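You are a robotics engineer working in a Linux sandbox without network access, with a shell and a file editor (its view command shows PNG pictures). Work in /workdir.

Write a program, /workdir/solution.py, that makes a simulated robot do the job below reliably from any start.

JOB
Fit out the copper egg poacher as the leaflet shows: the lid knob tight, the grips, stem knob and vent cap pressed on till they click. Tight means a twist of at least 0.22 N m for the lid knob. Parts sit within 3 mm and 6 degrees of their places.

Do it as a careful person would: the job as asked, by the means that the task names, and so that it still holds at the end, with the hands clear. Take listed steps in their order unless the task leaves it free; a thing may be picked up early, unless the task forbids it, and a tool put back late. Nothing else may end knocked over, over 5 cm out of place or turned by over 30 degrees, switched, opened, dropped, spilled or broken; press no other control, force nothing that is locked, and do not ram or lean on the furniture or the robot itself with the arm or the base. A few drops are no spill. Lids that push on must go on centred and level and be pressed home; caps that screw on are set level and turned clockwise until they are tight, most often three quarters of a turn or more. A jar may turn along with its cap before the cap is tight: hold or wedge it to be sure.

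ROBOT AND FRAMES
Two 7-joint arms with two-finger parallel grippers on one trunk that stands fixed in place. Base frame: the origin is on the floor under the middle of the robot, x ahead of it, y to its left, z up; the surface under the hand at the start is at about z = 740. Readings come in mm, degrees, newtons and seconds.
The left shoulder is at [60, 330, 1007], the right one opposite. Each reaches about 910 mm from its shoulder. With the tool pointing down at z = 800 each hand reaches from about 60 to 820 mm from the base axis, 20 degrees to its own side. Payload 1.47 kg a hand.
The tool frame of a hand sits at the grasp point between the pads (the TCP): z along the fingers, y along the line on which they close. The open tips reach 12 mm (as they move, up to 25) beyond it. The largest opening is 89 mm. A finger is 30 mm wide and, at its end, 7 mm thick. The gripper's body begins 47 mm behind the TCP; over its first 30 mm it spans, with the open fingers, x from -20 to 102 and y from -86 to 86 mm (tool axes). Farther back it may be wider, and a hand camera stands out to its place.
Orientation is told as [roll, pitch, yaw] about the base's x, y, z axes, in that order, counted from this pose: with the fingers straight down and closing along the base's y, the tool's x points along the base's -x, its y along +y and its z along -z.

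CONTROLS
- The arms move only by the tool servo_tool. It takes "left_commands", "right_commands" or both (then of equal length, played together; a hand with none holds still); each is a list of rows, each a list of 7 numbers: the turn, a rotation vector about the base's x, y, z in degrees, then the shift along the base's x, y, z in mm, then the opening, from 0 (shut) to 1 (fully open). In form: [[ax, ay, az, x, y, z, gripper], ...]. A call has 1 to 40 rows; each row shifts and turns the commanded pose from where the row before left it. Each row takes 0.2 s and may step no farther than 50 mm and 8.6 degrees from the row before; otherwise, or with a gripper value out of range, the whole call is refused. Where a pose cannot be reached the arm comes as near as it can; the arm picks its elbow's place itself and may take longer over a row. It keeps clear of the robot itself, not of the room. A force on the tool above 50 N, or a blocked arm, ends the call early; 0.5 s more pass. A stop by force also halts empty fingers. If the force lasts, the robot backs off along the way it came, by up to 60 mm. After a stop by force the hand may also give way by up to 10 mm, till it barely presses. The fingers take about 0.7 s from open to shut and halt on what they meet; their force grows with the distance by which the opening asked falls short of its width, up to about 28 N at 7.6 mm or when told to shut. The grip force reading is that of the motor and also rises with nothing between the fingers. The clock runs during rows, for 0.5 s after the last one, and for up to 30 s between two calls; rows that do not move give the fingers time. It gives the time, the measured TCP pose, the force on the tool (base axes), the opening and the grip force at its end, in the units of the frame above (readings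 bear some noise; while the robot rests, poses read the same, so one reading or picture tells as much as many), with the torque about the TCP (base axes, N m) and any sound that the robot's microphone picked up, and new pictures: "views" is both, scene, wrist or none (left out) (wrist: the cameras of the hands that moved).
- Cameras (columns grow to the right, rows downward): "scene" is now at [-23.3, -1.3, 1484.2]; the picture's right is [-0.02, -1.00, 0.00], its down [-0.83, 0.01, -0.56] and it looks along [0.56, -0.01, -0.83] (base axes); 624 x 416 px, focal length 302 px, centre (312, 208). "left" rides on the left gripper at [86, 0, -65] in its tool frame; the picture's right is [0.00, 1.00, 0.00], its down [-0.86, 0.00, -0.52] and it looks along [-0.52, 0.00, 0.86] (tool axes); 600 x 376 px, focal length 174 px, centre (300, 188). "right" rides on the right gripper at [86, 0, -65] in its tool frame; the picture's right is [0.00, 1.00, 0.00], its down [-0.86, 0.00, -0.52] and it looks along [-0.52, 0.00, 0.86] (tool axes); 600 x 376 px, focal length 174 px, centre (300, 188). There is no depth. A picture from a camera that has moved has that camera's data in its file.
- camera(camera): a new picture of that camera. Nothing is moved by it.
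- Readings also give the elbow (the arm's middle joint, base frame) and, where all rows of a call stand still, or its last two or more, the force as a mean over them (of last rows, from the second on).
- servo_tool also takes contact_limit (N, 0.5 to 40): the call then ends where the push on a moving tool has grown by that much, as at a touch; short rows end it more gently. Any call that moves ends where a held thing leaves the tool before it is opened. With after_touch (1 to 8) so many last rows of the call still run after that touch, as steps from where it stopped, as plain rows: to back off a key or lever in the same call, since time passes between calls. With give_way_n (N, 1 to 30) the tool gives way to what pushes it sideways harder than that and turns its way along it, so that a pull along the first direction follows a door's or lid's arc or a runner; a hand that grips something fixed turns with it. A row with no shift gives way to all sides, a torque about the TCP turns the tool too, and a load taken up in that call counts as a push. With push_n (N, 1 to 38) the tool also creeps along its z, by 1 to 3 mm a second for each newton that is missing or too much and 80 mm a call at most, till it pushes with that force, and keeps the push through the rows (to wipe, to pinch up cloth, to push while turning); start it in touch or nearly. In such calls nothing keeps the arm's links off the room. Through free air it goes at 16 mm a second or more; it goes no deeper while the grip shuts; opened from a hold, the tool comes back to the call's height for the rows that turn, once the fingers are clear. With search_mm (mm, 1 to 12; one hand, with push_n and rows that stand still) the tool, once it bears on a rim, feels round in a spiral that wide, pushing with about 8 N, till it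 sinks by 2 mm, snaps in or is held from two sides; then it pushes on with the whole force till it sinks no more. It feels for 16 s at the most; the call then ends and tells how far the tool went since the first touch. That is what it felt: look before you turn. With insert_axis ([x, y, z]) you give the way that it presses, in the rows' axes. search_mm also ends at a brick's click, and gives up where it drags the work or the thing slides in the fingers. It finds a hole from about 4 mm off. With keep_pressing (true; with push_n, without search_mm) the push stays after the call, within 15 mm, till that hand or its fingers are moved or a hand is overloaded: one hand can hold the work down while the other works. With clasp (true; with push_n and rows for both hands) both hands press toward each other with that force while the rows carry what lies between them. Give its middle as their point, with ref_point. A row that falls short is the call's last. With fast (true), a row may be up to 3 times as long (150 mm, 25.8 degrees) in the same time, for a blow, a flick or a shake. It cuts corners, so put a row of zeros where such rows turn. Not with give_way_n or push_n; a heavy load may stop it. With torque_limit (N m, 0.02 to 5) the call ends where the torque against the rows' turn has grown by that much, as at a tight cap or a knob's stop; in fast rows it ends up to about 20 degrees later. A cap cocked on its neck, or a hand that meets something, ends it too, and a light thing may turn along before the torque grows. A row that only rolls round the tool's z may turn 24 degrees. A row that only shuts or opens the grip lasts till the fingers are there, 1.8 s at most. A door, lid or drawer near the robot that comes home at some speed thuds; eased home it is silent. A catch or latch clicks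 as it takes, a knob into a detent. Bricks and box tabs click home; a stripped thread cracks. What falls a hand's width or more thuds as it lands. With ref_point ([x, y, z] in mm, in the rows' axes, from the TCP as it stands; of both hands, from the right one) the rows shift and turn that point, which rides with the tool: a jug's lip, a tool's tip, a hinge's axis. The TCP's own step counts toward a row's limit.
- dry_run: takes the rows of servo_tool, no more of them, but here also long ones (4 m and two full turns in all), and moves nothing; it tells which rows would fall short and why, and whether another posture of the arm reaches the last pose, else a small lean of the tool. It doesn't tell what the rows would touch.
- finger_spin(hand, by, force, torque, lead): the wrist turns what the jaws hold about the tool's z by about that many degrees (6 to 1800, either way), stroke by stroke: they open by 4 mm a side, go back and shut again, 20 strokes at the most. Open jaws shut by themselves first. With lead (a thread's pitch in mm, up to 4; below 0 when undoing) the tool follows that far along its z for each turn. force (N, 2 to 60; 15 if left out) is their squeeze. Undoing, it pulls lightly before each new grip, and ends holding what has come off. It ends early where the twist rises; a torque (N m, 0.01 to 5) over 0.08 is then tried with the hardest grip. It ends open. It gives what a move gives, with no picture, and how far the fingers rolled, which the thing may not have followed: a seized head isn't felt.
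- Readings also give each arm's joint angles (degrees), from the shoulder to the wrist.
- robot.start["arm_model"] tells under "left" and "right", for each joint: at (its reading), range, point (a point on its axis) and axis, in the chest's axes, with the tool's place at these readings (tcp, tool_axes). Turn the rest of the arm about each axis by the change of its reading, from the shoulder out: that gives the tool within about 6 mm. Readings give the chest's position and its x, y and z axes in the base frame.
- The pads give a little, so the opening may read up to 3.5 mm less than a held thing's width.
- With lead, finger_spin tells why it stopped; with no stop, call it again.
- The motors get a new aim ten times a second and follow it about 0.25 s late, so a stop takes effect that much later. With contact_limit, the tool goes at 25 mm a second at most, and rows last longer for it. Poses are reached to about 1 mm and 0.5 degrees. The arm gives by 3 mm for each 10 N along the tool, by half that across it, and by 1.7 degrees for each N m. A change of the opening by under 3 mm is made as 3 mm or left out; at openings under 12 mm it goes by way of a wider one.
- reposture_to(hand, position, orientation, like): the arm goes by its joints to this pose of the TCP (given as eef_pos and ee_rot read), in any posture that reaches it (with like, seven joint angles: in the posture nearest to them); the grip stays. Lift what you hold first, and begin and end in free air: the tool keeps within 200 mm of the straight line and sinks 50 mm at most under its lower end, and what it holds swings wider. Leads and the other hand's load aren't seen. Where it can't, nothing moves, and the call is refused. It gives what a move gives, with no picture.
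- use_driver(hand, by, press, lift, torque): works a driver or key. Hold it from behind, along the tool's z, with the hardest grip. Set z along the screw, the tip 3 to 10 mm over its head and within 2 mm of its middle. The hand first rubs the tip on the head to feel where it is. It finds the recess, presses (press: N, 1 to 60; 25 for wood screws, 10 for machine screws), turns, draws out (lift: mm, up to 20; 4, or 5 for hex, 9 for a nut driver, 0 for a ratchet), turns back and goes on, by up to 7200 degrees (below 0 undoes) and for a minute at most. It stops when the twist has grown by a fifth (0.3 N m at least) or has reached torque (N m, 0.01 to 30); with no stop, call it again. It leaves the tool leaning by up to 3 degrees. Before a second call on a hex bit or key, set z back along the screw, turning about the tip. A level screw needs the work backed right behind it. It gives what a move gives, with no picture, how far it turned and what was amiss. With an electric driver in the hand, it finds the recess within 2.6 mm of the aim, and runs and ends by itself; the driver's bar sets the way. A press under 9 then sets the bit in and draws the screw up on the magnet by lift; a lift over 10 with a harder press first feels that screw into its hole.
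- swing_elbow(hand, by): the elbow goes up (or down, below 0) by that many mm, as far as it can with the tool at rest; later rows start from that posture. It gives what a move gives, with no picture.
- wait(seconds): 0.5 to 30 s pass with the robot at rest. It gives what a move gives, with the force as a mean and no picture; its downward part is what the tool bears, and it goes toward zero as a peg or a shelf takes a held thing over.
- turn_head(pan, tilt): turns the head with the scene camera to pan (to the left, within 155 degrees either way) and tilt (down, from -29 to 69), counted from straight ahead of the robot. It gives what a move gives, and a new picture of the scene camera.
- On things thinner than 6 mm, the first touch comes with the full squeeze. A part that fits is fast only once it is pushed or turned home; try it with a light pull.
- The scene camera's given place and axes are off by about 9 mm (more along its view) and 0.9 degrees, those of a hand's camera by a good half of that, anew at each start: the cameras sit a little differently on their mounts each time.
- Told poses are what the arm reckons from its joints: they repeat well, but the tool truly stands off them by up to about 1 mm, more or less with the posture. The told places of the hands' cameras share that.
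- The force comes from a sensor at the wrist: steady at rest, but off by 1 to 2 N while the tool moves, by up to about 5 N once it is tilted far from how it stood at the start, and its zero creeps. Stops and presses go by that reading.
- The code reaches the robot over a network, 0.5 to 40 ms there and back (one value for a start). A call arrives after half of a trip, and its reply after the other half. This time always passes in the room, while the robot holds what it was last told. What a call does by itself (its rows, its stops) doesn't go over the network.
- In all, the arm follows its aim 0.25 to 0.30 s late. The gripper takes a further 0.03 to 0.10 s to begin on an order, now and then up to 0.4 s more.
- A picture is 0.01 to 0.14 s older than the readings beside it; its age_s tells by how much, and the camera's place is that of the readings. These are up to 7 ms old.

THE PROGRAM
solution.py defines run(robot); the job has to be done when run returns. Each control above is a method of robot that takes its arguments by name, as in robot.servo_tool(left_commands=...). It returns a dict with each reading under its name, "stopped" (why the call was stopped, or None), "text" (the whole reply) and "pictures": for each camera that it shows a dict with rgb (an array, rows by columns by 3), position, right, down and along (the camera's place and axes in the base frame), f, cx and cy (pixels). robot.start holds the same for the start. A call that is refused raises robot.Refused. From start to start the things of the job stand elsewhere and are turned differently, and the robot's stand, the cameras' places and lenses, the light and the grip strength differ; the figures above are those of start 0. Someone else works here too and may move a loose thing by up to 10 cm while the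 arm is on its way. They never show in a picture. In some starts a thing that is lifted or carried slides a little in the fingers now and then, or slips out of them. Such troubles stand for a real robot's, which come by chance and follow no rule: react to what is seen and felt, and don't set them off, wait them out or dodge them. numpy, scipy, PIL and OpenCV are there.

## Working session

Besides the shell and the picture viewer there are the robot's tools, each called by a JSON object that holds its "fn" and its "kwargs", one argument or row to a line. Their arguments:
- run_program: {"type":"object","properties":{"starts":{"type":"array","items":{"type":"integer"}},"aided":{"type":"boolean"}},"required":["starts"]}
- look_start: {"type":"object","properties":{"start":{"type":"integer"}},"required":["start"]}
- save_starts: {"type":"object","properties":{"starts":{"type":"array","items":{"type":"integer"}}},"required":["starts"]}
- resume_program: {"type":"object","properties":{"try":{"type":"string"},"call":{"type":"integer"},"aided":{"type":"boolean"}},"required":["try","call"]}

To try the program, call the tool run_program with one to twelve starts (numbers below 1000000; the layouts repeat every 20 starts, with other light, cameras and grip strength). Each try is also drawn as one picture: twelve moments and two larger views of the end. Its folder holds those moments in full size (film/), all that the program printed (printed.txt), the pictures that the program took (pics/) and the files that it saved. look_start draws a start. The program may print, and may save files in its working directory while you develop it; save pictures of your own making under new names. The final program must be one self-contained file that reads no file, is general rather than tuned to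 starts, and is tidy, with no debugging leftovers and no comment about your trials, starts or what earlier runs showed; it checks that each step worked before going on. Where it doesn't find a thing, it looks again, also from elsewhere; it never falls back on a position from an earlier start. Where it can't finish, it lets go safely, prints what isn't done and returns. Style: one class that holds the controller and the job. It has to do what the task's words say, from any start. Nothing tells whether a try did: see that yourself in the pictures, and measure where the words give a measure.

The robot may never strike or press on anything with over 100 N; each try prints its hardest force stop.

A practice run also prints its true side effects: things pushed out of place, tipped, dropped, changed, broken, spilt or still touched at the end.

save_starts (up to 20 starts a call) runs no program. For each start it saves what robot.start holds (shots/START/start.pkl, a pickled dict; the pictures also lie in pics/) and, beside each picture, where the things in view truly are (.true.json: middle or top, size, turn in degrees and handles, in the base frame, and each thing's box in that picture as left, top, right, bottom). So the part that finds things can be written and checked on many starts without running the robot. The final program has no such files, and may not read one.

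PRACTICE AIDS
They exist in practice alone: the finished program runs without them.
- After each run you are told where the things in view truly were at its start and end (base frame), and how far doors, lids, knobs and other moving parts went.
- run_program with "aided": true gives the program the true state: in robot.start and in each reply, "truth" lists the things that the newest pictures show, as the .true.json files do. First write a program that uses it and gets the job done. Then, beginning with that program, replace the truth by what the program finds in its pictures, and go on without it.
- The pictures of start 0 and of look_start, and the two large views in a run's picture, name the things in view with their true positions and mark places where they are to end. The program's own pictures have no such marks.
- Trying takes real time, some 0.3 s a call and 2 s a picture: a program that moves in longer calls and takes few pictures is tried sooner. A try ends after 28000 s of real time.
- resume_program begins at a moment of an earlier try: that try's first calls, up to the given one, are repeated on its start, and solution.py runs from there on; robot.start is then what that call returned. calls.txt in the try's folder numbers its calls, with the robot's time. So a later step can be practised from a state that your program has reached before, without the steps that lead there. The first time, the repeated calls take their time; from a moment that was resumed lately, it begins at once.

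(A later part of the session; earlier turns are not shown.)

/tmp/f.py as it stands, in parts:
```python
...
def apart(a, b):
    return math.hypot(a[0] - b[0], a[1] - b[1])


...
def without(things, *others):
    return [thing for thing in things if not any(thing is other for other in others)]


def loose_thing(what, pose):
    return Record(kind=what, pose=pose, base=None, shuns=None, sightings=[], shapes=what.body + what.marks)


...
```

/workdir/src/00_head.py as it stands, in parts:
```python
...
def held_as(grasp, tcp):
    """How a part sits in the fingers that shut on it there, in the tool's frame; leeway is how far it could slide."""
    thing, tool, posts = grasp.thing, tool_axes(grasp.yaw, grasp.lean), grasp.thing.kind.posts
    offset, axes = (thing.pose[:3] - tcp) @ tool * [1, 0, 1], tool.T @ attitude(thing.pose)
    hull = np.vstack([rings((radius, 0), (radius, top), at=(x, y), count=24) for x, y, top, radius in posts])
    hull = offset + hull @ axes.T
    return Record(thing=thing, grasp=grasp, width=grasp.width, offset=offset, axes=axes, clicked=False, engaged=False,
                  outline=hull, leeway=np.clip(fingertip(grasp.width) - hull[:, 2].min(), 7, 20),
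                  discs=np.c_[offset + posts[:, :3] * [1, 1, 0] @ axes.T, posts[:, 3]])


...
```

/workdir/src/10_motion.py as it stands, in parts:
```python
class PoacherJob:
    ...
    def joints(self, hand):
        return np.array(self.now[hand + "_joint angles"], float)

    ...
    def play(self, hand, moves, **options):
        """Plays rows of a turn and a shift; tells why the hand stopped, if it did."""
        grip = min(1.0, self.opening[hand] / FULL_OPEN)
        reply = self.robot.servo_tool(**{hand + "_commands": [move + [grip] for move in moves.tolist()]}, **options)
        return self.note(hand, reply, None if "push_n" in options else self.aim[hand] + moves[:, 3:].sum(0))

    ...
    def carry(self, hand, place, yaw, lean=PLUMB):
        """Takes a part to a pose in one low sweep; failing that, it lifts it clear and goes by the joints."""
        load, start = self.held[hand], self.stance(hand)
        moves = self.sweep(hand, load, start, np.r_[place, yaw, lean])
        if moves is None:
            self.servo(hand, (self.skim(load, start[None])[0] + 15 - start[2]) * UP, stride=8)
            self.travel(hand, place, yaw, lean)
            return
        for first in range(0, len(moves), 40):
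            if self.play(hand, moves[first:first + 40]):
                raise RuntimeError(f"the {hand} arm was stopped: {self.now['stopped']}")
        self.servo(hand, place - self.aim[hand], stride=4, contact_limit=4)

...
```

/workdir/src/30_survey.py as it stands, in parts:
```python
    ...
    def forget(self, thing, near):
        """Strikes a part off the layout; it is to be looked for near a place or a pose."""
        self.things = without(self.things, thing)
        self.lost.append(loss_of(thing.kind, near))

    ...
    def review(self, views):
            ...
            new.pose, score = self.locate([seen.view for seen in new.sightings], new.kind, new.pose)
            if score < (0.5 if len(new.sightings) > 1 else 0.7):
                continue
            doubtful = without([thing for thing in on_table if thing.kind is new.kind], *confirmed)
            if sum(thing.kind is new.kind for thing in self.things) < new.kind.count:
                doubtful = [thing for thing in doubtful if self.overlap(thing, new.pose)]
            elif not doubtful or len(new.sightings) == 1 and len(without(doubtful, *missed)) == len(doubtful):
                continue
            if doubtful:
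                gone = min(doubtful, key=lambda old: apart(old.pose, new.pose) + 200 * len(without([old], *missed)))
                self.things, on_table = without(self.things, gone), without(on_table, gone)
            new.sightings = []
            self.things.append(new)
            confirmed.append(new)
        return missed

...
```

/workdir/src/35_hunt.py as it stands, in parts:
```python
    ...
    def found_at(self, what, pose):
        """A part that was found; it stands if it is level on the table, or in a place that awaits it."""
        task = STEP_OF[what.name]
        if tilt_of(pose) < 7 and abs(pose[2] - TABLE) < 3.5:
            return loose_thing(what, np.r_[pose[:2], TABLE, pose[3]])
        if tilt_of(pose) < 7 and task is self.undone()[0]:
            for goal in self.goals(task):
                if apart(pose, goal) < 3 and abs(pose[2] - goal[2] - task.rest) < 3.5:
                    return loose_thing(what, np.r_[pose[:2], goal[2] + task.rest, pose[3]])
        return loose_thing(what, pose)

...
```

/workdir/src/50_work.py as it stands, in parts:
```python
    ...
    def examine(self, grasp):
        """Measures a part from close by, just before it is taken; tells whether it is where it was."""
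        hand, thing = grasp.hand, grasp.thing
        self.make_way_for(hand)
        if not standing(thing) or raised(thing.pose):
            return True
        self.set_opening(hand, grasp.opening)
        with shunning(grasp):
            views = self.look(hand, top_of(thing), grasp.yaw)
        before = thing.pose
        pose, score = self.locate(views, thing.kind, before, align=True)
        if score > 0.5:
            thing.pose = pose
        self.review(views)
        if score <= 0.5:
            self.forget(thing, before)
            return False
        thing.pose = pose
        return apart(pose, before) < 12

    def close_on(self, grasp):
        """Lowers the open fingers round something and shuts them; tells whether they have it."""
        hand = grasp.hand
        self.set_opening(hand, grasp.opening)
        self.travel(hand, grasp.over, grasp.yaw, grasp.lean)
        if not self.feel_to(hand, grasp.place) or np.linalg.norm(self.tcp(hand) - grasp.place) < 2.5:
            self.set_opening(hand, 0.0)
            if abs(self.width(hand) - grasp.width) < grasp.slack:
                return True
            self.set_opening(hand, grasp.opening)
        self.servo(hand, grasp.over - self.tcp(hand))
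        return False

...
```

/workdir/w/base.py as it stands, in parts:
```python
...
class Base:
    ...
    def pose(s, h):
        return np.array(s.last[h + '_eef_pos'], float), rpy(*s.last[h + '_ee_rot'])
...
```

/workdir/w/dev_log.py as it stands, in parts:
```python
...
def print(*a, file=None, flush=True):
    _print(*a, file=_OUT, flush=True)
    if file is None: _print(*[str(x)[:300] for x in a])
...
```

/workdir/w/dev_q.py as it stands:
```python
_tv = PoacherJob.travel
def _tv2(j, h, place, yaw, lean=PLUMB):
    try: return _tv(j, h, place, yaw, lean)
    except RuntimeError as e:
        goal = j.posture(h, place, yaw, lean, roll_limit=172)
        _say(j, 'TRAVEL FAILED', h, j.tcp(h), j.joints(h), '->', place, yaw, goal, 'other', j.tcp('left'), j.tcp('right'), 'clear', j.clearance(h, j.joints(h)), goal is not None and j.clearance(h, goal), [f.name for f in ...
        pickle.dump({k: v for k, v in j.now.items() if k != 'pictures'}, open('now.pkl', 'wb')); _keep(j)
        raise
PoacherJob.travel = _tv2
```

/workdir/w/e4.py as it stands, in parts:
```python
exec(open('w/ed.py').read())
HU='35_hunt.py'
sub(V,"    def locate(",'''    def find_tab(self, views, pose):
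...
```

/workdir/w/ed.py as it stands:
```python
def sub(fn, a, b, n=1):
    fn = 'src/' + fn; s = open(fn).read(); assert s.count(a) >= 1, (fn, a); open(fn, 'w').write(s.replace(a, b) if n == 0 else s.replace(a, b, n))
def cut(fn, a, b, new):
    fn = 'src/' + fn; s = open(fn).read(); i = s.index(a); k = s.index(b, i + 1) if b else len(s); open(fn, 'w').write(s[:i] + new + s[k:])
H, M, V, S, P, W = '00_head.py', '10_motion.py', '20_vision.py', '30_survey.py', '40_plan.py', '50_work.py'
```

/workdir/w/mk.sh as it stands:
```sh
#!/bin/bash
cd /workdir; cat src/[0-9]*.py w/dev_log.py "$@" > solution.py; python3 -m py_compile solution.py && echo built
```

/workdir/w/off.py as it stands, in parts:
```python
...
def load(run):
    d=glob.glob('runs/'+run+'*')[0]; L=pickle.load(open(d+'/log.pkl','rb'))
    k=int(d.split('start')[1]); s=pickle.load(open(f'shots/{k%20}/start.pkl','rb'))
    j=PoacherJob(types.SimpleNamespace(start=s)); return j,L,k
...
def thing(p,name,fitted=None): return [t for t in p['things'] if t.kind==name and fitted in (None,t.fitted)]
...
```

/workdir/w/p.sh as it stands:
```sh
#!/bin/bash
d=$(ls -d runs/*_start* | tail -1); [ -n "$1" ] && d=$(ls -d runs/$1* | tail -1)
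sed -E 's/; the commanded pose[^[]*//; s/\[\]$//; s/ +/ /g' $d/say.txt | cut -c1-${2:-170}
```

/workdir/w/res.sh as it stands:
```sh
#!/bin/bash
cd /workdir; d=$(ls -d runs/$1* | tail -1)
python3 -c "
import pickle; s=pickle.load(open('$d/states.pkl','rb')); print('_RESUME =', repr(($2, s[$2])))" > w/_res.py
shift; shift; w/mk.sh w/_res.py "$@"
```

{"fn": "run_program", "kwargs": {
  "starts": [250,251,252,253,255,257,258,259,262,264,269,270]
}}

```text
start 250: the program ran to its end; ended at 1065 s after 501 calls; force stops 0; side effects: none; picture: runs/068_start250/film.png
truly, at the start (base frame, mm): copper pan middle [401.0, 31.0, 773.0], turned -92.0 degrees; cup rack middle [509.0, 451.0, 752.0], turned 82.0 degrees; egg cup middle [243.0, 115.0, 761.0], turned 155.0 degrees; egg cup middle [341.0, 368.0, 761.0], turned 140.0 degrees; egg cup middle [557.0, 283.0, 761.0], turned -78.0 degrees; egg cup middle [322.0, 238.0, 761.0], turned -79.0 degrees; copper lid middle [530.0, -343.0, 762.0], turned -44.0 degrees; brass knob collar middle [464.0, -136.0, 744.0], turned 179.0 degrees; side grip middle [243.0, 342.0, 747.0], turned 64.0 degrees; side grip middle [336.0, -414.0, 747.0], turned -16.0 degrees; stem knob middle [552.0, 134.0, 747.0], turned -172.0 degrees; lid knob middle [236.0, -216.0, 753.0], turned -174.0 degrees; vent cap middle [211.0, -323.0, 747.0], turned -19.0 degrees; leaflet middle [742.0, 26.0, 873.0], turned -92.0 degrees
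truly, at the end (base frame, mm): copper pan middle [403.0, 32.0, 773.0], turned -92.0 degrees; copper lid middle [403.0, 32.0, 822.0], turned -91.0 degrees; brass knob collar middle [403.0, 32.0, 828.0], turned -153.0 degrees; side grip middle [407.0, 144.0, 802.0], turned 89.0 degrees; side grip middle [400.0, -80.0, 802.0], turned 88.0 degrees; lid knob middle [403.0, 32.0, 846.0], turned -161.0 degrees; vent cap middle [402.0, -10.0, 831.0], turned 39.0 degrees; stitched buffing mop middle [580.0, -740.0, 1111.0], turned 170.0 degrees
setback: the right hand can't get a look at [244. 343. 755.]
setback: there is no clear way for the left hand
the poacher is fitted out
cpu 99

start 251: the program ran to its end; ended at 1209 s after 573 calls; force stops 0; side effects: none; picture: runs/068_start251/film.png
truly, at the start (base frame, mm): copper pan middle [406.0, -80.0, 773.0], turned -92.0 degrees; cup rack middle [478.0, 219.0, 752.0], turned -98.0 degrees; egg cup middle [249.0, -116.0, 761.0], turned 82.0 degrees; egg cup middle [282.0, 205.0, 761.0], turned 12.0 degrees; egg cup middle [308.0, 359.0, 761.0], turned 111.0 degrees; egg cup middle [322.0, 110.0, 761.0], turned 64.0 degrees; copper lid middle [586.0, -415.0, 762.0], turned 75.0 degrees; brass knob collar middle [363.0, -264.0, 744.0], turned 13.0 degrees; side grip middle [263.0, 16.0, 747.0], turned -78.0 degrees; side grip middle [553.0, -195.0, 747.0], turned 1.0 degrees; stem knob middle [213.0, 290.0, 747.0], turned -175.0 degrees; lid knob middle [258.0, -187.0, 753.0], turned -83.0 degrees; vent cap middle [395.0, -383.0, 747.0], turned 84.0 degrees; leaflet middle [701.0, 18.0, 873.0], turned -90.0 degrees; stitched buffing mop middle [380.0, -840.0, 1111.0], turned -150.0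 degrees
truly, at the end (base frame, mm): copper pan middle [407.0, -74.0, 773.0], turned -95.0 degrees; cup rack middle [407.0, -74.0, 794.0], turned -95.0 degrees; egg cup middle [369.0, -105.0, 782.0], turned -139.0 degrees; egg cup middle [437.0, -111.0, 782.0], turned -49.0 degrees; egg cup middle [442.0, -43.0, 782.0], turned 40.0 degrees; egg cup middle [376.0, -38.0, 782.0], turned 131.0 degrees; copper lid middle [406.0, -74.0, 822.0], turned -95.0 degrees; brass knob collar middle [406.0, -74.0, 828.0], turned 38.0 degrees; side grip middle [398.0, -185.0, 802.0], turned -95.0 degrees; side grip middle [416.0, 38.0, 802.0], turned 86.0 degrees; stem knob middle [407.0, -74.0, 805.0], turned 150.0 degrees; lid knob middle [406.0, -74.0, 846.0], turned -103.0 degrees; stitched buffing mop middle [380.0, -840.0, 1111.0], turned -150.0 degrees
setback: the side grip slipped out of the right hand
the poacher is fitted out
cpu 106

start 252: the program ran to its end; ended at 1015 s after 477 calls; force stops 0; side effects: none; picture: runs/068_start252/film.png
truly, at the start (base frame, mm): copper pan middle [465.0, 30.0, 773.0], turned -90.0 degrees; cup rack middle [588.0, 306.0, 752.0], turned -97.0 degrees; egg cup middle [390.0, 545.0, 761.0], turned 141.0 degrees; egg cup middle [419.0, 232.0, 761.0], turned 8.0 degrees; egg cup middle [308.0, 423.0, 761.0], turned -58.0 degrees; egg cup middle [606.0, 87.0, 761.0], turned -60.0 degrees; copper lid middle [524.0, -301.0, 762.0], turned -78.0 degrees; brass knob collar middle [405.0, -459.0, 744.0], turned 154.0 degrees; side grip middle [324.0, 12.0, 747.0], turned 97.0 degrees; side grip middle [280.0, -190.0, 747.0], turned 153.0 degrees; stem knob middle [394.0, 395.0, 747.0], turned 56.0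 degrees; lid knob middle [300.0, -51.0, 753.0], turned 177.0 degrees; vent cap middle [340.0, -190.0, 747.0], turned 166.0 degrees; leaflet middle [785.0, -90.0, 873.0], turned -82.0 degrees
truly, at the end (base frame, mm): copper pan middle [467.0, 30.0, 773.0], turned -90.0 degrees; copper lid middle [469.0, 30.0, 822.0], turned -89.0 degrees; brass knob collar middle [468.0, 30.0, 828.0], turned -146.0 degrees; side grip middle [468.0, 142.0, 802.0], turned 91.0 degrees; side grip middle [467.0, -82.0, 802.0], turned 89.0 degrees; lid knob middle [469.0, 30.0, 846.0], turned -167.0 degrees; vent cap middle [469.0, -12.0, 831.0], turned 166.0 degrees
setback: the left hand missed the rack
the poacher is fitted out
cpu 103

start 253: the program ran to its end; ended at 1637 s after 817 calls; force stops 4, the hardest at 65 N; side effects: none; picture: runs/068_start253/film.png
truly, at the start (base frame, mm): copper pan middle [565.0, -20.0, 773.0], turned -90.0 degrees; cup rack middle [723.0, 330.0, 752.0], turned 164.0 degrees; egg cup middle [398.0, 159.0, 761.0], turned -12.0 degrees; egg cup middle [519.0, 339.0, 761.0], turned -1.0 degrees; egg cup middle [423.0, 420.0, 761.0], turned 15.0 degrees; egg cup middle [560.0, 178.0, 761.0], turned 46.0 degrees; copper lid middle [576.0, -376.0, 762.0], turned -89.0 degrees; brass knob collar middle [467.0, -199.0, 744.0], turned -91.0 degrees; side grip middle [369.0, -38.0, 747.0], turned -174.0 degrees; side grip middle [403.0, 32.0, 747.0], turned 68.0 degrees; stem knob middle [459.0, 229.0, 747.0], turned -137.0 degrees; lid knob middle [436.0, -33.0, 753.0], turned -78.0 degrees; vent cap middle [545.0, -183.0, 747.0], turned -148.0 degrees
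truly, at the end (base frame, mm): copper pan middle [576.0, -15.0, 773.0], turned -90.0 degrees; cup rack middle [574.0, -15.0, 794.0], turned 91.0 degrees; egg cup middle [539.0, 18.0, 782.0], turned 137.0 degrees; egg cup middle [540.0, -50.0, 782.0], turned -134.0 degrees; egg cup middle [608.0, -49.0, 782.0], turned -46.0 degrees; egg cup middle [607.0, 19.0, 782.0], turned 45.0 degrees; copper lid middle [426.0, -100.0, 762.0], turned -90.0 degrees; brass knob collar middle [426.0, -100.0, 768.0], turned -66.0 degrees; side grip middle [575.0, 97.0, 802.0], turned -89.0 degrees; side grip middle [576.0, -127.0, 802.0], turned 89.0 degrees; stem knob middle [574.0, -15.0, 805.0], turned -166.0 degrees; lid knob middle [426.0, -100.0, 786.0], turned -93.0 degrees; vent cap middle [545.0, -183.0, 747.0], turned -148.0 degrees
setback: the right arm was stopped: stopped in row 9 (right hand): the force on the tool passed its limit at 50 N (the readings are from after the stop); the commanded pose is now the measured one
setback: the right arm was stopped: stopped in row 3 (right hand): the force on the tool passed its limit at 57 N (the readings are from after the stop); the commanded pose is now the measured one
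setback: the right arm was stopped: stopped in row 3 (right hand): the force on the tool passed its limit at 65 N (the readings are from after the stop); the commanded pose is now the measured one
setback: the right arm was stopped: stopped in row 6 (right hand): the force on the tool passed its limit at 50 N (the readings are from after the stop); the commanded pose is now the measured one
setback: the poacher isn't where it was
setback: the poacher isn't where it was
setback: the poacher isn't where it was
setback: the poacher isn't where it was
setback: the poacher isn't where it was
setback: the poacher isn't where it was
setback: the poacher isn't where it was
setback: the poacher isn't where it was
not fitted: 1 x lid knob, 1 x vent cap
cpu 178

start 255: the program ran to its end; ended at 908 s after 421 calls; force stops 0; side effects: none; picture: runs/068_start255/film.png
truly, at the start (base frame, mm): copper pan middle [415.0, -20.0, 773.0], turned -90.0 degrees; cup rack middle [563.0, 240.0, 752.0], turned 119.0 degrees; egg cup middle [241.0, 207.0, 761.0], turned 102.0 degrees; egg cup middle [371.0, 426.0, 761.0], turned 112.0 degrees; egg cup middle [265.0, 21.0, 761.0], turned -85.0 degrees; egg cup middle [369.0, 318.0, 761.0], turned -141.0 degrees; copper lid middle [452.0, -362.0, 762.0], turned -107.0 degrees; brass knob collar middle [286.0, -172.0, 744.0], turned -93.0 degrees; side grip middle [545.0, 29.0, 747.0], turned -172.0 degrees; side grip middle [274.0, 113.0, 747.0], turned 92.0 degrees; stem knob middle [461.0, 469.0, 747.0], turned 139.0 degrees; lid knob middle [263.0, -285.0, 753.0], turned 93.0 degrees; vent cap middle [212.0, -233.0, 747.0], turned -78.0 degrees; leaflet middle [684.0, -102.0, 873.0], turned -90.0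 degrees
truly, at the end (base frame, mm): copper pan middle [418.0, -20.0, 773.0], turned -90.0 degrees; copper lid middle [417.0, -20.0, 822.0], turned -90.0 degrees; brass knob collar middle [417.0, -20.0, 828.0], turned -93.0 degrees; side grip middle [417.0, -132.0, 802.0], turned 89.0 degrees; side grip middle [418.0, 92.0, 802.0], turned 91.0 degrees; lid knob middle [417.0, -20.0, 846.0], turned 108.0 degrees; vent cap middle [417.0, -62.0, 831.0], turned -79.0 degrees
the poacher is fitted out
cpu 80

start 257: the program ran to its end; ended at 890 s after 406 calls; force stops 0; side effects: none; picture: runs/068_start257/film.png
truly, at the start (base frame, mm): copper pan middle [515.0, 30.0, 773.0], turned -90.0 degrees; cup rack middle [621.0, 296.0, 752.0], turned -74.0 degrees; egg cup middle [353.0, 174.0, 761.0], turned -16.0 degrees; egg cup middle [403.0, 347.0, 761.0], turned 148.0 degrees; egg cup middle [595.0, 485.0, 761.0], turned -154.0 degrees; egg cup middle [463.0, 243.0, 761.0], turned 51.0 degrees; copper lid middle [568.0, -258.0, 762.0], turned -70.0 degrees; brass knob collar middle [385.0, -199.0, 744.0], turned 84.0 degrees; side grip middle [372.0, 48.0, 747.0], turned -135.0 degrees; side grip middle [345.0, -53.0, 747.0], turned -168.0 degrees; stem knob middle [475.0, 550.0, 747.0], turned 166.0 degrees; lid knob middle [351.0, -326.0, 753.0], turned -142.0 degrees; vent cap middle [308.0, -210.0, 747.0], turned -12.0 degrees; leaflet middle [828.0, -98.0, 873.0], turned -81.0 degrees
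truly, at the end (base frame, mm): copper pan middle [515.0, 25.0, 773.0], turned -90.0 degrees; cup rack middle [516.0, 25.0, 794.0], turned -90.0 degrees; egg cup middle [551.0, -9.0, 782.0], turned -45.0 degrees; egg cup middle [482.0, 59.0, 782.0], turned 135.0 degrees; egg cup middle [482.0, -9.0, 782.0], turned -134.0 degrees; egg cup middle [550.0, 59.0, 782.0], turned 44.0 degrees; copper lid middle [515.0, 26.0, 822.0], turned -90.0 degrees; brass knob collar middle [516.0, 26.0, 828.0], turned 83.0 degrees; side grip middle [516.0, -87.0, 802.0], turned -91.0 degrees; side grip middle [515.0, 137.0, 802.0], turned -88.0 degrees; stem knob middle [516.0, 25.0, 805.0], turned 107.0 degrees; lid knob middle [515.0, 26.0, 846.0], turned -127.0 degrees; vent cap middle [516.0, -16.0, 831.0], turned -12.0 degrees
the poacher is fitted out
cpu 80

start 258: the program ran to its end; ended at 880 s after 407 calls; force stops 0; side effects: none; picture: runs/068_start258/film.png
truly, at the start (base frame, mm): copper pan middle [421.0, 23.0, 773.0], turned -90.0 degrees; cup rack middle [518.0, 298.0, 752.0], turned -175.0 degrees; egg cup middle [312.0, 461.0, 761.0], turned 160.0 degrees; egg cup middle [291.0, 350.0, 761.0], turned 29.0 degrees; egg cup middle [518.0, 480.0, 761.0], turned 103.0 degrees; egg cup middle [368.0, 238.0, 761.0], turned 48.0 degrees; copper lid middle [533.0, -329.0, 762.0], turned -41.0 degrees; brass knob collar middle [312.0, -157.0, 744.0], turned -168.0 degrees; side grip middle [273.0, 142.0, 747.0], turned 161.0 degrees; side grip middle [284.0, 32.0, 747.0], turned 14.0 degrees; stem knob middle [237.0, 254.0, 747.0], turned -98.0 degrees; lid knob middle [285.0, -279.0, 753.0], turned 94.0 degrees; vent cap middle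 [339.0, -330.0, 747.0], turned 72.0 degrees; leaflet middle [744.0, 84.0, 873.0], turned -96.0 degrees
truly, at the end (base frame, mm): copper pan middle [423.0, 26.0, 773.0], turned -90.0 degrees; cup rack middle [423.0, 26.0, 794.0], turned 179.0 degrees; egg cup middle [389.0, 60.0, 782.0], turned 134.0 degrees; egg cup middle [457.0, -9.0, 782.0], turned -44.0 degrees; egg cup middle [389.0, -7.0, 782.0], turned -135.0 degrees; egg cup middle [458.0, 60.0, 782.0], turned 46.0 degrees; copper lid middle [424.0, 26.0, 822.0], turned -90.0 degrees; brass knob collar middle [424.0, 27.0, 828.0], turned -167.0 degrees; side grip middle [423.0, -86.0, 802.0], turned 89.0 degrees; side grip middle [424.0, 138.0, 802.0], turned 90.0 degrees; stem knob middle [423.0, 26.0, 805.0], turned -128.0 degrees; lid knob middle [424.0, 26.0, 846.0], turned 108.0 degrees; stitched buffing mop middle [580.0, -740.0, 1111.0], turned 170.0 degrees
the poacher is fitted out
cpu 81

start 259: the program ran to its end; ended at 946 s after 447 calls; force stops 0; side effects: none; picture: runs/068_start259/film.png
truly, at the start (base frame, mm): copper pan middle [415.0, 80.0, 773.0], turned -90.0 degrees; cup rack middle [601.0, 448.0, 752.0], turned 74.0 degrees; egg cup middle [248.0, 276.0, 761.0], turned -32.0 degrees; egg cup middle [370.0, 586.0, 761.0], turned -30.0 degrees; egg cup middle [554.0, 262.0, 761.0], turned -51.0 degrees; egg cup middle [340.0, 279.0, 761.0], turned 85.0 degrees; copper lid middle [433.0, -282.0, 762.0], turned 144.0 degrees; brass knob collar middle [242.0, -106.0, 744.0], turned 47.0 degrees; side grip middle [564.0, 20.0, 747.0], turned 137.0 degrees; side grip middle [537.0, -101.0, 747.0], turned 155.0 degrees; stem knob middle [424.0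, 298.0, 747.0], turned -76.0 degrees; lid knob middle [449.0, -104.0, 753.0], turned -126.0 degrees; vent cap middle [315.0, -96.0, 747.0], turned 165.0 degrees; leaflet middle [724.0, 22.0, 873.0], turned -91.0 degrees
truly, at the end (base frame, mm): copper pan middle [418.0, 80.0, 773.0], turned -90.0 degrees; copper lid middle [418.0, 80.0, 822.0], turned -90.0 degrees; brass knob collar middle [418.0, 80.0, 828.0], turned 46.0 degrees; side grip middle [419.0, -32.0, 802.0], turned 89.0 degrees; side grip middle [417.0, 192.0, 802.0], turned 91.0 degrees; lid knob middle [418.0, 80.0, 846.0], turned -111.0 degrees; vent cap middle [418.0, 38.0, 831.0], turned -165.0 degrees
the poacher is fitted out
cpu 86

start 262: the program ran to its end; ended at 1036 s after 485 calls; force stops 0; side effects: none; picture: runs/068_start262/film.png
truly, at the start (base frame, mm): copper pan middle [464.0, 161.0, 773.0], turned -172.0 degrees; cup rack middle [443.0, 402.0, 752.0], turned -43.0 degrees; egg cup middle [272.0, 352.0, 761.0], turned -7.0 degrees; egg cup middle [243.0, 597.0, 761.0], turned -10.0 degrees; egg cup middle [487.0, 574.0, 761.0], turned 124.0 degrees; egg cup middle [259.0, 434.0, 761.0], turned 177.0 degrees; copper lid middle [484.0, -169.0, 762.0], turned -91.0 degrees; brass knob collar middle [305.0, -155.0, 744.0], turned -53.0 degrees; side grip middle [255.0, 171.0, 747.0], turned 115.0 degrees; side grip middle [318.0, -33.0, 747.0], turned 73.0 degrees; stem knob middle [319.0, 549.0, 747.0], turned 62.0 degrees; lid knob middle [289.0, -266.0, 753.0], turned -157.0 degrees; vent cap middle [217.0, -203.0, 747.0], turned -28.0 degrees; leaflet middle [744.0, 179.0, 873.0], turned -96.0 degrees
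truly, at the end (base frame, mm): copper pan middle [467.0, 162.0, 773.0], turned -173.0 degrees; copper lid middle [467.0, 162.0, 822.0], turned -174.0 degrees; brass knob collar middle [467.0, 161.0, 828.0], turned -46.0 degrees; side grip middle [578.0, 176.0, 802.0], turned -173.0 degrees; side grip middle [356.0, 148.0, 802.0], turned -173.0 degrees; lid knob middle [467.0, 162.0, 846.0], turned -135.0 degrees; vent cap middle [425.0, 157.0, 831.0], turned 38.0 degrees; stitched buffing mop middle [380.0, -640.0, 1111.0], turned -150.0 degrees
setback: the left hand missed the rack
the poacher is fitted out
cpu 100

start 264: the program ran to its end; ended at 1188 s after 553 calls; force stops 0; side effects: none; picture: runs/068_start264/film.png
truly, at the start (base frame, mm): copper pan middle [438.0, 90.0, 773.0], turned -83.0 degrees; cup rack middle [504.0, 347.0, 752.0], turned 78.0 degrees; egg cup middle [260.0, 481.0, 761.0], turned -19.0 degrees; egg cup middle [250.0, 394.0, 761.0], turned -7.0 degrees; egg cup middle [305.0, 578.0, 761.0], turned 100.0 degrees; egg cup middle [354.0, 333.0, 761.0], turned 104.0 degrees; copper lid middle [468.0, -185.0, 762.0], turned 157.0 degrees; brass knob collar middle [289.0, -150.0, 744.0], turned -89.0 degrees; side grip middle [252.0, 257.0, 747.0], turned -164.0 degrees; side grip middle [272.0, 154.0, 747.0], turned 165.0 degrees; stem knob middle [321.0, 263.0, 747.0], turned 117.0 degrees; lid knob middle [317.0, -377.0, 753.0], turned 93.0 degrees; vent cap middle [224.0, -232.0, 747.0], turned 39.0 degrees; leaflet middle [727.0, 92.0, 873.0], turned -88.0 degrees
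truly, at the end (base frame, mm): copper pan middle [441.0, 93.0, 773.0], turned -88.0 degrees; copper lid middle [442.0, 92.0, 822.0], turned -87.0 degrees; brass knob collar middle [442.0, 92.0, 828.0], turned -88.0 degrees; side grip middle [445.0, -19.0, 802.0], turned 91.0 degrees; side grip middle [436.0, 205.0, 802.0], turned -87.0 degrees; lid knob middle [442.0, 92.0, 846.0], turned 142.0 degrees; vent cap middle [444.0, 51.0, 831.0], turned 41.0 degrees; stitched buffing mop middle [380.0, -690.0, 1111.0], turned -150.0 degrees
setback: the side grip doesn't go in
the poacher is fitted out
cpu 107

start 269: the program ran to its end; ended at 1071 s after 498 calls; force stops 0; side effects: none; picture: runs/068_start269/film.png
truly, at the start (base frame, mm): copper pan middle [720.0, 99.0, 773.0], turned 178.0 degrees; cup rack middle [710.0, 318.0, 752.0], turned -79.0 degrees; egg cup middle [501.0, 421.0, 761.0], turned 89.0 degrees; egg cup middle [524.0, 275.0, 761.0], turned 87.0 degrees; egg cup middle [501.0, 516.0, 761.0], turned -22.0 degrees; egg cup middle [519.0, 155.0, 761.0], turned 56.0 degrees; copper lid middle [715.0, -225.0, 762.0], turned 70.0 degrees; brass knob collar middle [476.0, -153.0, 744.0], turned 2.0 degrees; side grip middle [522.0, 73.0, 747.0], turned 85.0 degrees; side grip middle [509.0, -98.0, 747.0], turned 98.0 degrees; stem knob middle [740.0, 460.0, 747.0], turned -4.0 degrees; lid knob middle [550.0, -424.0, 753.0], turned -51.0 degrees; vent cap middle [565.0, -349.0, 747.0], turned -27.0 degrees
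truly, at the end (base frame, mm): copper pan middle [623.0, 19.0, 773.0], turned -93.0 degrees; cup rack middle [623.0, 19.0, 794.0], turned -93.0 degrees; egg cup middle [660.0, 51.0, 782.0], turned 40.0 degrees; egg cup middle [591.0, 54.0, 782.0], turned 130.0 degrees; egg cup middle [656.0, -17.0, 782.0], turned -49.0 degrees; egg cup middle [588.0, -14.0, 782.0], turned -139.0 degrees; copper lid middle [624.0, 20.0, 822.0], turned -94.0 degrees; brass knob collar middle [624.0, 21.0, 828.0], turned -3.0 degrees; side grip middle [630.0, 131.0, 802.0], turned 88.0 degrees; side grip middle [617.0, -93.0, 802.0], turned 85.0 degrees; stem knob middle [623.0, 19.0, 805.0], turned -37.0 degrees; lid knob middle [624.0, 20.0, 846.0], turned -10.0 degrees; stitched buffing mop middle [630.0, -690.0, 1111.0], turned -150.0 degrees
the poacher is fitted out
cpu 90

start 270: the program ran to its end; ended at 1023 s after 481 calls; force stops 0; side effects: none; picture: runs/068_start270/film.png
truly, at the start (base frame, mm): copper pan middle [401.0, 31.0, 773.0], turned -92.0 degrees; cup rack middle [509.0, 451.0, 752.0], turned 82.0 degrees; egg cup middle [243.0, 115.0, 761.0], turned 155.0 degrees; egg cup middle [341.0, 368.0, 761.0], turned 140.0 degrees; egg cup middle [558.0, 283.0, 761.0], turned -78.0 degrees; egg cup middle [322.0, 238.0, 761.0], turned -79.0 degrees; copper lid middle [530.0, -344.0, 762.0], turned -44.0 degrees; brass knob collar middle [464.0, -136.0, 744.0], turned 179.0 degrees; side grip middle [243.0, 342.0, 747.0], turned 64.0 degrees; side grip middle [336.0, -414.0, 747.0], turned -16.0 degrees; stem knob middle [552.0, 133.0, 747.0], turned -172.0 degrees; lid knob middle [236.0, -216.0, 753.0], turned -174.0 degrees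; vent cap middle [211.0, -323.0, 747.0], turned -19.0 degrees; leaflet middle [742.0, 26.0, 873.0], turned -92.0 degrees
truly, at the end (base frame, mm): copper pan middle [403.0, 32.0, 773.0], turned -92.0 degrees; copper lid middle [404.0, 33.0, 822.0], turned -93.0 degrees; brass knob collar middle [404.0, 33.0, 828.0], turned -155.0 degrees; side grip middle [408.0, 144.0, 802.0], turned 88.0 degrees; side grip middle [399.0, -80.0, 802.0], turned 87.0 degrees; lid knob middle [404.0, 33.0, 846.0], turned -163.0 degrees; vent cap middle [402.0, -9.0, 831.0], turned 38.0 degrees; stitched buffing mop middle [580.0, -740.0, 1111.0], turned 170.0 degrees
setback: the right hand can't get a look at [244. 342. 755.]
setback: there is no clear way for the left hand
the poacher is fitted out
cpu 95
```

```bash
cd /workdir; cp final_066.py solution.py; grep -E "TRAVEL|SEARCH|while looking|is astray|is turned|made room|drag" runs/068_*/say.txt | cut -c6-520
```

```text
068_start250/say.txt:  928 #130 TRAVEL FAILED left [ 203.2 -283.7  828.7] [75.5 39.4  1.9 84.2 -1.5 56.6 17.5] -> [ 211.52 -322.18  790.97] 90 [ 76.91  51.03   0.    70.45  -0.    58.53 -13.09] other [ 203.2 -283.7  828.7] [ 299.8 -399.9 1077. ] clear 16.57082204353165 12.224852541944756 ['advance', 'fit_part', 'g', 'take', '_co2', 'close_on']
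068_start251/say.txt:  348 #45     SEARCH [-2.1  1.  -0.3] [-3.4 -1.3 10.6] None []
068_start251/say.txt:  472 #52     SEARCH [-2.1 -2.9 -3.8] [ 4.2 -2.5  4.6] None []
068_start264/say.txt:  223 #27     SEARCH [ 0.   0.9 -0.6] [-1.4  1.6  7.8] None []
068_start264/say.txt:  444 #51     SEARCH [ 0.6 -0.3 -3. ] [ 1.8 -1.2  5.4] None []
068_start270/say.txt:  912 #118 TRAVEL FAILED left [ 202.1 -283.2  829.4] [75.6 39.1  1.7 84.6 -1.1 56.4 17.7] -> [ 210.98 -322.97  790.97] 90 [ 76.96  51.24   0.    70.08  -0.    58.68 -13.03] other [ 202.1 -283.2  829.4] [ 299.9 -399.9 1077. ] clear 15.968845163838495 12.220087313783893 ['advance', 'fit_part', 'g', 'take', '_co2', 'close_on']
```

```bash
cd /workdir; w/p.sh 068_start253 200 | awk '/== lid call/{f=1} f' | head -90
```

```text
 589 #87 == lid call 288
 595 #89 poacher [567.37 -19.37 740. 89.95] d [-0.04 -0.02 0. -0.05] 0.82
 595 #89 sits rack [0.1 0.3 0. 0.5] 0.70 true 
 595 #89 sits egg cup [-0.1 0.2 0. 0. ] 0.91 true 
 595 #89 sits egg cup [ 0.1 -1.1 0. 3. ] 0.77 true 
 595 #89 sits egg cup [ 0.4 0.3 0. -1.5] 0.83 true 
 595 #89 sits egg cup [ 0.2 -0.1 0. -1.5] 0.84 true 
 616 #91 took lid right [ 575.94 -374.95 740. 271.44] yaw 210 lean 0 0 off [ 0.11 -0. 49.7 ] w 14.1
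 627 #92 in [-0.08 -0.48 0. ] F [ 0.6 -0.3 -2.1] j3 11
 637 #94 poacher [567.32 -19.79 800. 268.84] d [-0.05 -0.42 0. -1.12] 0.84
 637 #94 sits lid [-0. -0. 0. -1.2] 0.84 true 
 637 #94 == collar call 310
 647 #96 poacher [567.43 -19.72 800. 268.32] d [ 0.1 0.07 0. -0.52] 0.88
 647 #96 sits lid [ 0.5 0. 0. -1.6] 0.88 true 
 667 #98 took collar right [ 466.67 -199. 740. -13.76] yaw 150 lean 0 0 off [ 0.26 0. 25.3 ] w 42.0
 677 #99 in [ 0.03 -0.3 -0.1 ] F [ 0.8 -0.1 -0.4] j3 7
 689 #101 poacher [567.63 -19.8 800. 268.48] d [ 0.2 -0.09 0. 0.1 ] 0.89
 689 #101 sits collar [ 0.2 -0.2 0. 0. ] 0.65 true 
 689 #101 == lid knob call 333
 696 #103 poacher [567.52 -19.91 800. 268.58] d [-0.12 -0.12 0. 0.1 ] 0.88
 696 #103 sits lid [ 0.5 -0.1 0. -1.4] 0.88 true 
 718 #105 took lid knob right [435.36 -32.56 740. 2.9 ] yaw 0 lean 0 0 off [ 0.04 -0. 32.9 ] w 33.2
 727 #106 in [0.14 0.22 3.8 ] F [ 0.3 -0.5 0.2] j3 1
 823 #106 tighten True (0.0, 15) [569.4 -18.8 864.9] y-15.1 F[-2. -2.4 13.9] T0.30 w33.2
 823 #106 screwed [569.4 -18.8 864.9] y-15.1 F[-2. -2.4 13.9] T0.30 w33.2
 834 #108 poacher [569.68 -18.29 800. 268.36] d [ 2.16 1.63 0. -0.23] 0.89
 834 #108 OFF out of true lid [-0.7 2. 0. -1.3] 0.89 true 
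 834 #108 == lid knob call 384
 845 #110 poacher [569.67 -18.47 800. 268.75] d [-0.01 -0.18 0. 0.22] 0.87
 845 #110 OFF out of true lid [-0.7 1.9 0. -1.1] 0.88 true 
 861 #112 == lid knob call 395 lost lid knob
 877 #116 leads lid knob [562.76 -16.64 843.5 0.37] [592.76 -16.64 828.5 0.3 ] [737.5 0. 746. 0.21] [502.76 -84.14 783.5 0.2 ]
 895 #122 identify lid knob [563. -17. 844.] [ 570. -19. 832. -170. -1. -2.] tilt 2 sc 0.81 
 895 #122 == lid knob call 416
 916 #122 took lid knob right [ 570.06 -19.12 832. -169.7 -1.41 -1.85] yaw -217 lean 0 0 off [ 0.56 -0. 37.9 ] w 33.2
 916 #122 ! stopped in row 9 (right hand): the force on the tool passed its limit at 50 N (the readings are from after the stop)[] [421.6, -102.5, 842.3]
setback: the right arm was stopped: stopped in row 9 (right hand): the force on the tool passed its limit at 50 N (the readings are from after the stop)
 919 #122 == lid knob call 421
 919 #122 ! stopped in row 3 (right hand): the force on the tool passed its limit at 57 N (the readings are from after the stop)[] [431.2, -96.4, 841.3]
setback: the right arm was stopped: stopped in row 3 (right hand): the force on the tool passed its limit at 57 N (the readings are from after the stop)
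 920 #122 == lid knob call 422
 920 #122 ! stopped in row 3 (right hand): the force on the tool passed its limit at 65 N (the readings are from after the stop)[] [441.4, -89.9, 840.1]
setback: the right arm was stopped: stopped in row 3 (right hand): the force on the tool passed its limit at 65 N (the readings are from after the stop)
 922 #122 == lid knob call 423
 922 #122 ! stopped in row 6 (right hand): the force on the tool passed its limit at 50 N (the readings are from after the stop)[] [399.0, -117.1, 828.6]
setback: the right arm was stopped: stopped in row 6 (right hand): the force on the tool passed its limit at 50 N (the readings are from after the stop)
 924 #122 == lid knob call 424
 931 #122 set down [ 425. -100. 740. -169.7] yaw -217 pitch -2
 931 #122 == lid knob call 429 lost lid knob
 944 #124 poacher [569.67 -18.47 800. 268.75] d [0. 0. 0. 0.] 0.00
 953 #126 poacher [569.67 -18.47 800. 268.75] d [0. 0. 0. 0.] 0.00
 963 #128 poacher [569.67 -18.47 800. 268.75] d [0. 0. 0. 0.] 0.00
 1015 #143 survey pan(568,-19,90) stem(567,-19,91) egg(601,15,46) egg(533,15,136) side(568,-131,90) collar(570,-18,269) rack(567,-19,91) side(568,93,90) egg(534,-54,226) vent(545,-182,17) egg(602,-53,
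 1024 #145 poacher [569.67 -18.47 800. 268.75] d [0. 0. 0. 0.] 0.00
setback: the poacher isn't where it was
 1024 #145 == lid knob call 480 lost lid knob
 1034 #147 poacher [569.67 -18.47 800. 268.75] d [0. 0. 0. 0.] 0.00
 1043 #149 poacher [569.67 -18.47 800. 268.75] d [0. 0. 0. 0.] 0.00
 1053 #151 poacher [569.67 -18.47 800. 268.75] d [0. 0. 0. 0.] 0.00
 1100 #166 survey pan(568,-19,90) stem(567,-19,91) egg(601,15,46) egg(533,15,136) side(568,-131,90) collar(570,-18,269) rack(567,-19,91) side(568,93,90) egg(534,-54,226) vent(545,-182,26) egg(602,-53,
 1112 #168 poacher [569.67 -18.47 800. 268.75] d [0. 0. 0. 0.] 0.00
setback: the poacher isn't where it was
 1112 #168 == lid knob call 528 lost lid knob
 1121 #170 poacher [569.67 -18.47 800. 268.75] d [0. 0. 0. 0.] 0.00
 1131 #172 poacher [569.67 -18.47 800. 268.75] d [0. 0. 0. 0.] 0.00
 1140 #174 poacher [569.67 -18.47 800. 268.75] d [0. 0. 0. 0.] 0.00
 1190 #189 survey pan(568,-19,90) stem(567,-19,91) egg(601,15,46) egg(533,15,136) side(568,-131,90) collar(570,-18,269) rack(567,-19,91) side(568,93,90) egg(534,-54,226) vent(545,-182,27) egg(602,-53,
 1200 #191 poacher [569.67 -18.47 800. 268.75] d [0. 0. 0. 0.] 0.00
setback: the poacher isn't where it was
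 1200 #191 == lid knob call 576 lost lid knob
 1209 #193 poacher [569.67 -18.47 800. 268.75] d [0. 0. 0. 0.] 0.00
 1218 #195 poacher [569.67 -18.47 800. 268.75] d [0. 0. 0. 0.] 0.00
 1228 #197 poacher [569.67 -18.47 800. 268.75] d [0. 0. 0. 0.] 0.00
 1276 #212 survey pan(568,-19,90) stem(567,-19,91) egg(601,15,46) egg(533,15,136) side(568,-131,90) collar(570,-18,269) rack(567,-19,91) side(568,93,90) egg(534,-54,226) vent(545,-182,33) egg(602,-53,
 1287 #214 poacher [569.67 -18.47 800. 268.75] d [0. 0. 0. 0.] 0.00
setback: the poacher isn't where it was
 1287 #214 == lid knob call 624 lost lid knob
 1296 #216 poacher [569.67 -18.47 800. 268.75] d [0. 0. 0. 0.] 0.00
 1306 #218 poacher [569.67 -18.47 800. 268.75] d [0. 0. 0. 0.] 0.00
 1315 #220 poacher [569.67 -18.47 800. 268.75] d [0. 0. 0. 0.] 0.00
 1363 #235 survey pan(568,-19,90) stem(567,-19,91) egg(601,15,46) egg(533,15,136) side(568,-131,90) collar(570,-18,269) rack(567,-19,91) side(568,93,90) egg(534,-54,226) vent(545,-182,30) egg(602,-53,
 1373 #237 poacher [569.67 -18.47 800. 268.75] d [0. 0. 0. 0.] 0.00
setback: the poacher isn't where it was
 1373 #237 == lid knob call 672 lost lid knob
 1383 #239 poacher [569.67 -18.47 800. 268.75] d [0. 0. 0. 0.] 0.00
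 1392 #241 poacher [569.67 -18.47 800. 268.75] d [0. 0. 0. 0.] 0.00
 1402 #243 poacher [569.67 -18.47 800. 268.75] d [0. 0. 0. 0.] 0.00
 1451 #258 survey pan(568,-19,90) stem(567,-19,91) egg(601,15,46) egg(533,15,136) side(568,-131,90) collar(570,-18,269) rack(567,-19,91) side(568,93,90) egg(534,-54,226) vent(545,-182,32) egg(602,-53,
 1460 #260 poacher [569.67 -18.47 800. 268.75] d [0. 0. 0. 0.] 0.00
setback: the poacher isn't where it was
```

View /workdir/runs/068_start253/film.png

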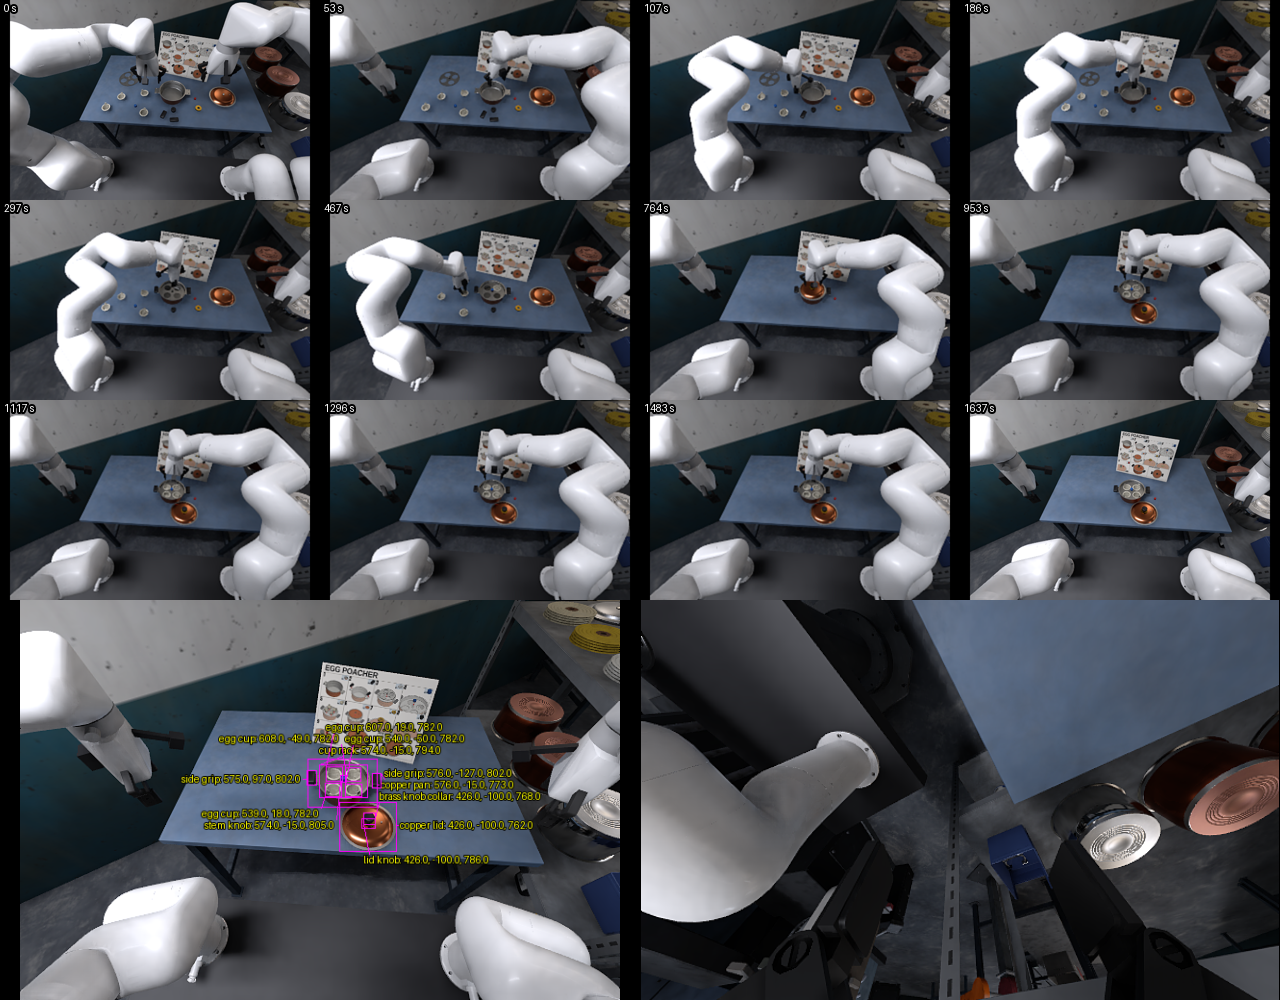

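```bash
cd /workdir; python3 - <<'EOF'
import pickle, numpy as np
L = pickle.load(open('runs/068_start253/log.pkl','rb'))
prev=None
for i,e in enumerate(L[:118]):
    k=[(np.round(t.pose,1).tolist(), t.fitted) for t in e['things'] if t.kind=='lid knob']
    if k!=prev or 100<i<110: print(i, e['cam'], np.round(e['origin']), k)
    prev=k
EOF
ls runs/068_start253/pics | grep png | sed -n 107,110p
```

```text
0 scene [ -22.    5. 1487.] []
8 right [ 431. -269. 1065.] [([435.9, -32.9, 740.0, 0.0], False)]
15 left [565. 178. 949.] [([435.6, -32.3, 740.0, 9.1], False)]
19 left [565.   6. 903.] [([435.8, -33.0, 740.0, 12.0], False)]
36 left [482. -20. 946.] [([436.3, -32.7, 740.0, 7.7], False)]
75 left [441. 300. 922.] [([435.8, -33.3, 740.0, 8.1], False)]
80 right [595. -46. 950.] [([435.8, -33.2, 740.0, 10.1], False)]
82 right [313. 179. 921.] [([435.7, -31.9, 740.0, 10.4], False)]
84 right [458.  88. 939.] [([435.7, -31.2, 740.0, 2.7], False)]
87 right [482. -19. 948.] [([435.7, -31.9, 740.0, 2.9], False)]
101 right [654. -22. 983.] [([435.7, -31.9, 740.0, 2.9], False)]
102 right [482. -18. 984.] [([435.7, -31.9, 740.0, 2.9], False)]
103 right [522. -31. 906.] [([436.4, -32.3, 740.0, 0.0], False)]
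104 right [349. -31. 906.] [([436.4, -32.3, 740.0, 0.0], False)]
105 right [482. -18. 951.] [([435.3, -32.5, 740.0, -1.5], False)]
106 right [654. -22. 983.] [([435.3, -32.5, 740.0, -1.5], False)]
107 right [481. -18. 983.] [([435.3, -32.5, 740.0, -1.5], False)]
108 right [656. -20. 983.] [([435.3, -32.5, 740.0, -1.5], False)]
109 right [484. -16. 983.] [([435.3, -32.5, 740.0, -1.5], False)]
112 right [ 435. -119.  969.] []
387_right.png
390_right.png
397_right.png
431_right.png
```

```bash
cd /workdir; python3 - <<'EOF'
exec(open('w/ed.py').read())
cut(S, '            if doubtful:\n                gone', '        return missed', '''            thing = min(doubtful, key=lambda old: apart(old.pose, new.pose) + 200 * len(without([old], *missed)),
                        default=new)
            thing.pose, thing.sightings = new.pose, []
            self.things, missed = without(self.things, thing) + [thing], without(missed, thing)
            confirmed.append(thing)
''')
cut(W, '        if score <= 0.5:\n            self.forget(thing, before)', '    def close_on', '''        if score > 0.5:
            thing.pose = pose
        elif apart(thing.pose, before) < 12:
            self.forget(thing, before)
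        return score > 0.5 and apart(pose, before) < 12

''')
sub('35_hunt.py', '''                if apart(pose, goal) < 3 and abs(pose[2] - goal[2] - task.rest) < 3.5:
                    return loose_thing(what, np.r_[pose[:2], goal[2] + task.rest, pose[3]])''',
'''                height = np.clip(pose[2], goal[2], goal[2] + task.rest)
                if apart(pose, goal) < 3 and abs(pose[2] - height) < 3.5:
                    return loose_thing(what, np.r_[pose[:2], height, pose[3]])''')
sub(M, '''            if self.play(hand, moves[first:first + 40]):
''', '''            if self.play(hand, moves[first:first + 40]):
                load.leeway += 40
''')
sub(M, '''        """Takes a part to a pose in one low sweep; failing that, it lifts it clear and goes by the joints."""''',
'''        """Takes a part to a pose in one low sweep; failing that, it lifts it clear and goes by the joints.

        A load that runs into something is carried higher from then on.
        """''')
sub(H, "leeway is how far it could slide.", "leeway is how far it may hang lower.")
EOF
sed -n '/def examine/,/def close_on/p' src/50_work.py; awk 'length>120' src/*.py; w/res.sh 068_start253 395 w/dev_q.py
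```

```text
    def examine(self, grasp):
        """Measures a part from close by, just before it is taken; tells whether it is where it was."""
        hand, thing = grasp.hand, grasp.thing
        self.make_way_for(hand)
        if not standing(thing) or raised(thing.pose):
            return True
        self.set_opening(hand, grasp.opening)
        with shunning(grasp):
            views = self.look(hand, top_of(thing), grasp.yaw)
        before = thing.pose
        pose, score = self.locate(views, thing.kind, before, align=True)
        if score > 0.5:
            thing.pose = pose
        self.review(views)
        if score > 0.5:
            thing.pose = pose
        elif apart(thing.pose, before) < 12:
            self.forget(thing, before)
        return score > 0.5 and apart(pose, before) < 12

    def close_on(self, grasp):
    """How a part sits in the fingers that shut on it there, in the tool's frame; leeway is how far it may hang lower."""
built
```

```bash
cd /workdir; python3 - <<'EOF'
exec(open('w/ed.py').read())
sub(H, "How a part sits in the fingers that shut on it there, in the tool's frame; leeway is how far it may hang lower.", "How a part sits in the fingers that shut on it there, in the tool's frame; it may hang lower by its leeway.")
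EOF
awk 'length>120' src/*.py; w/res.sh 068_start253 395 w/dev_q.py
```

```text
built
```

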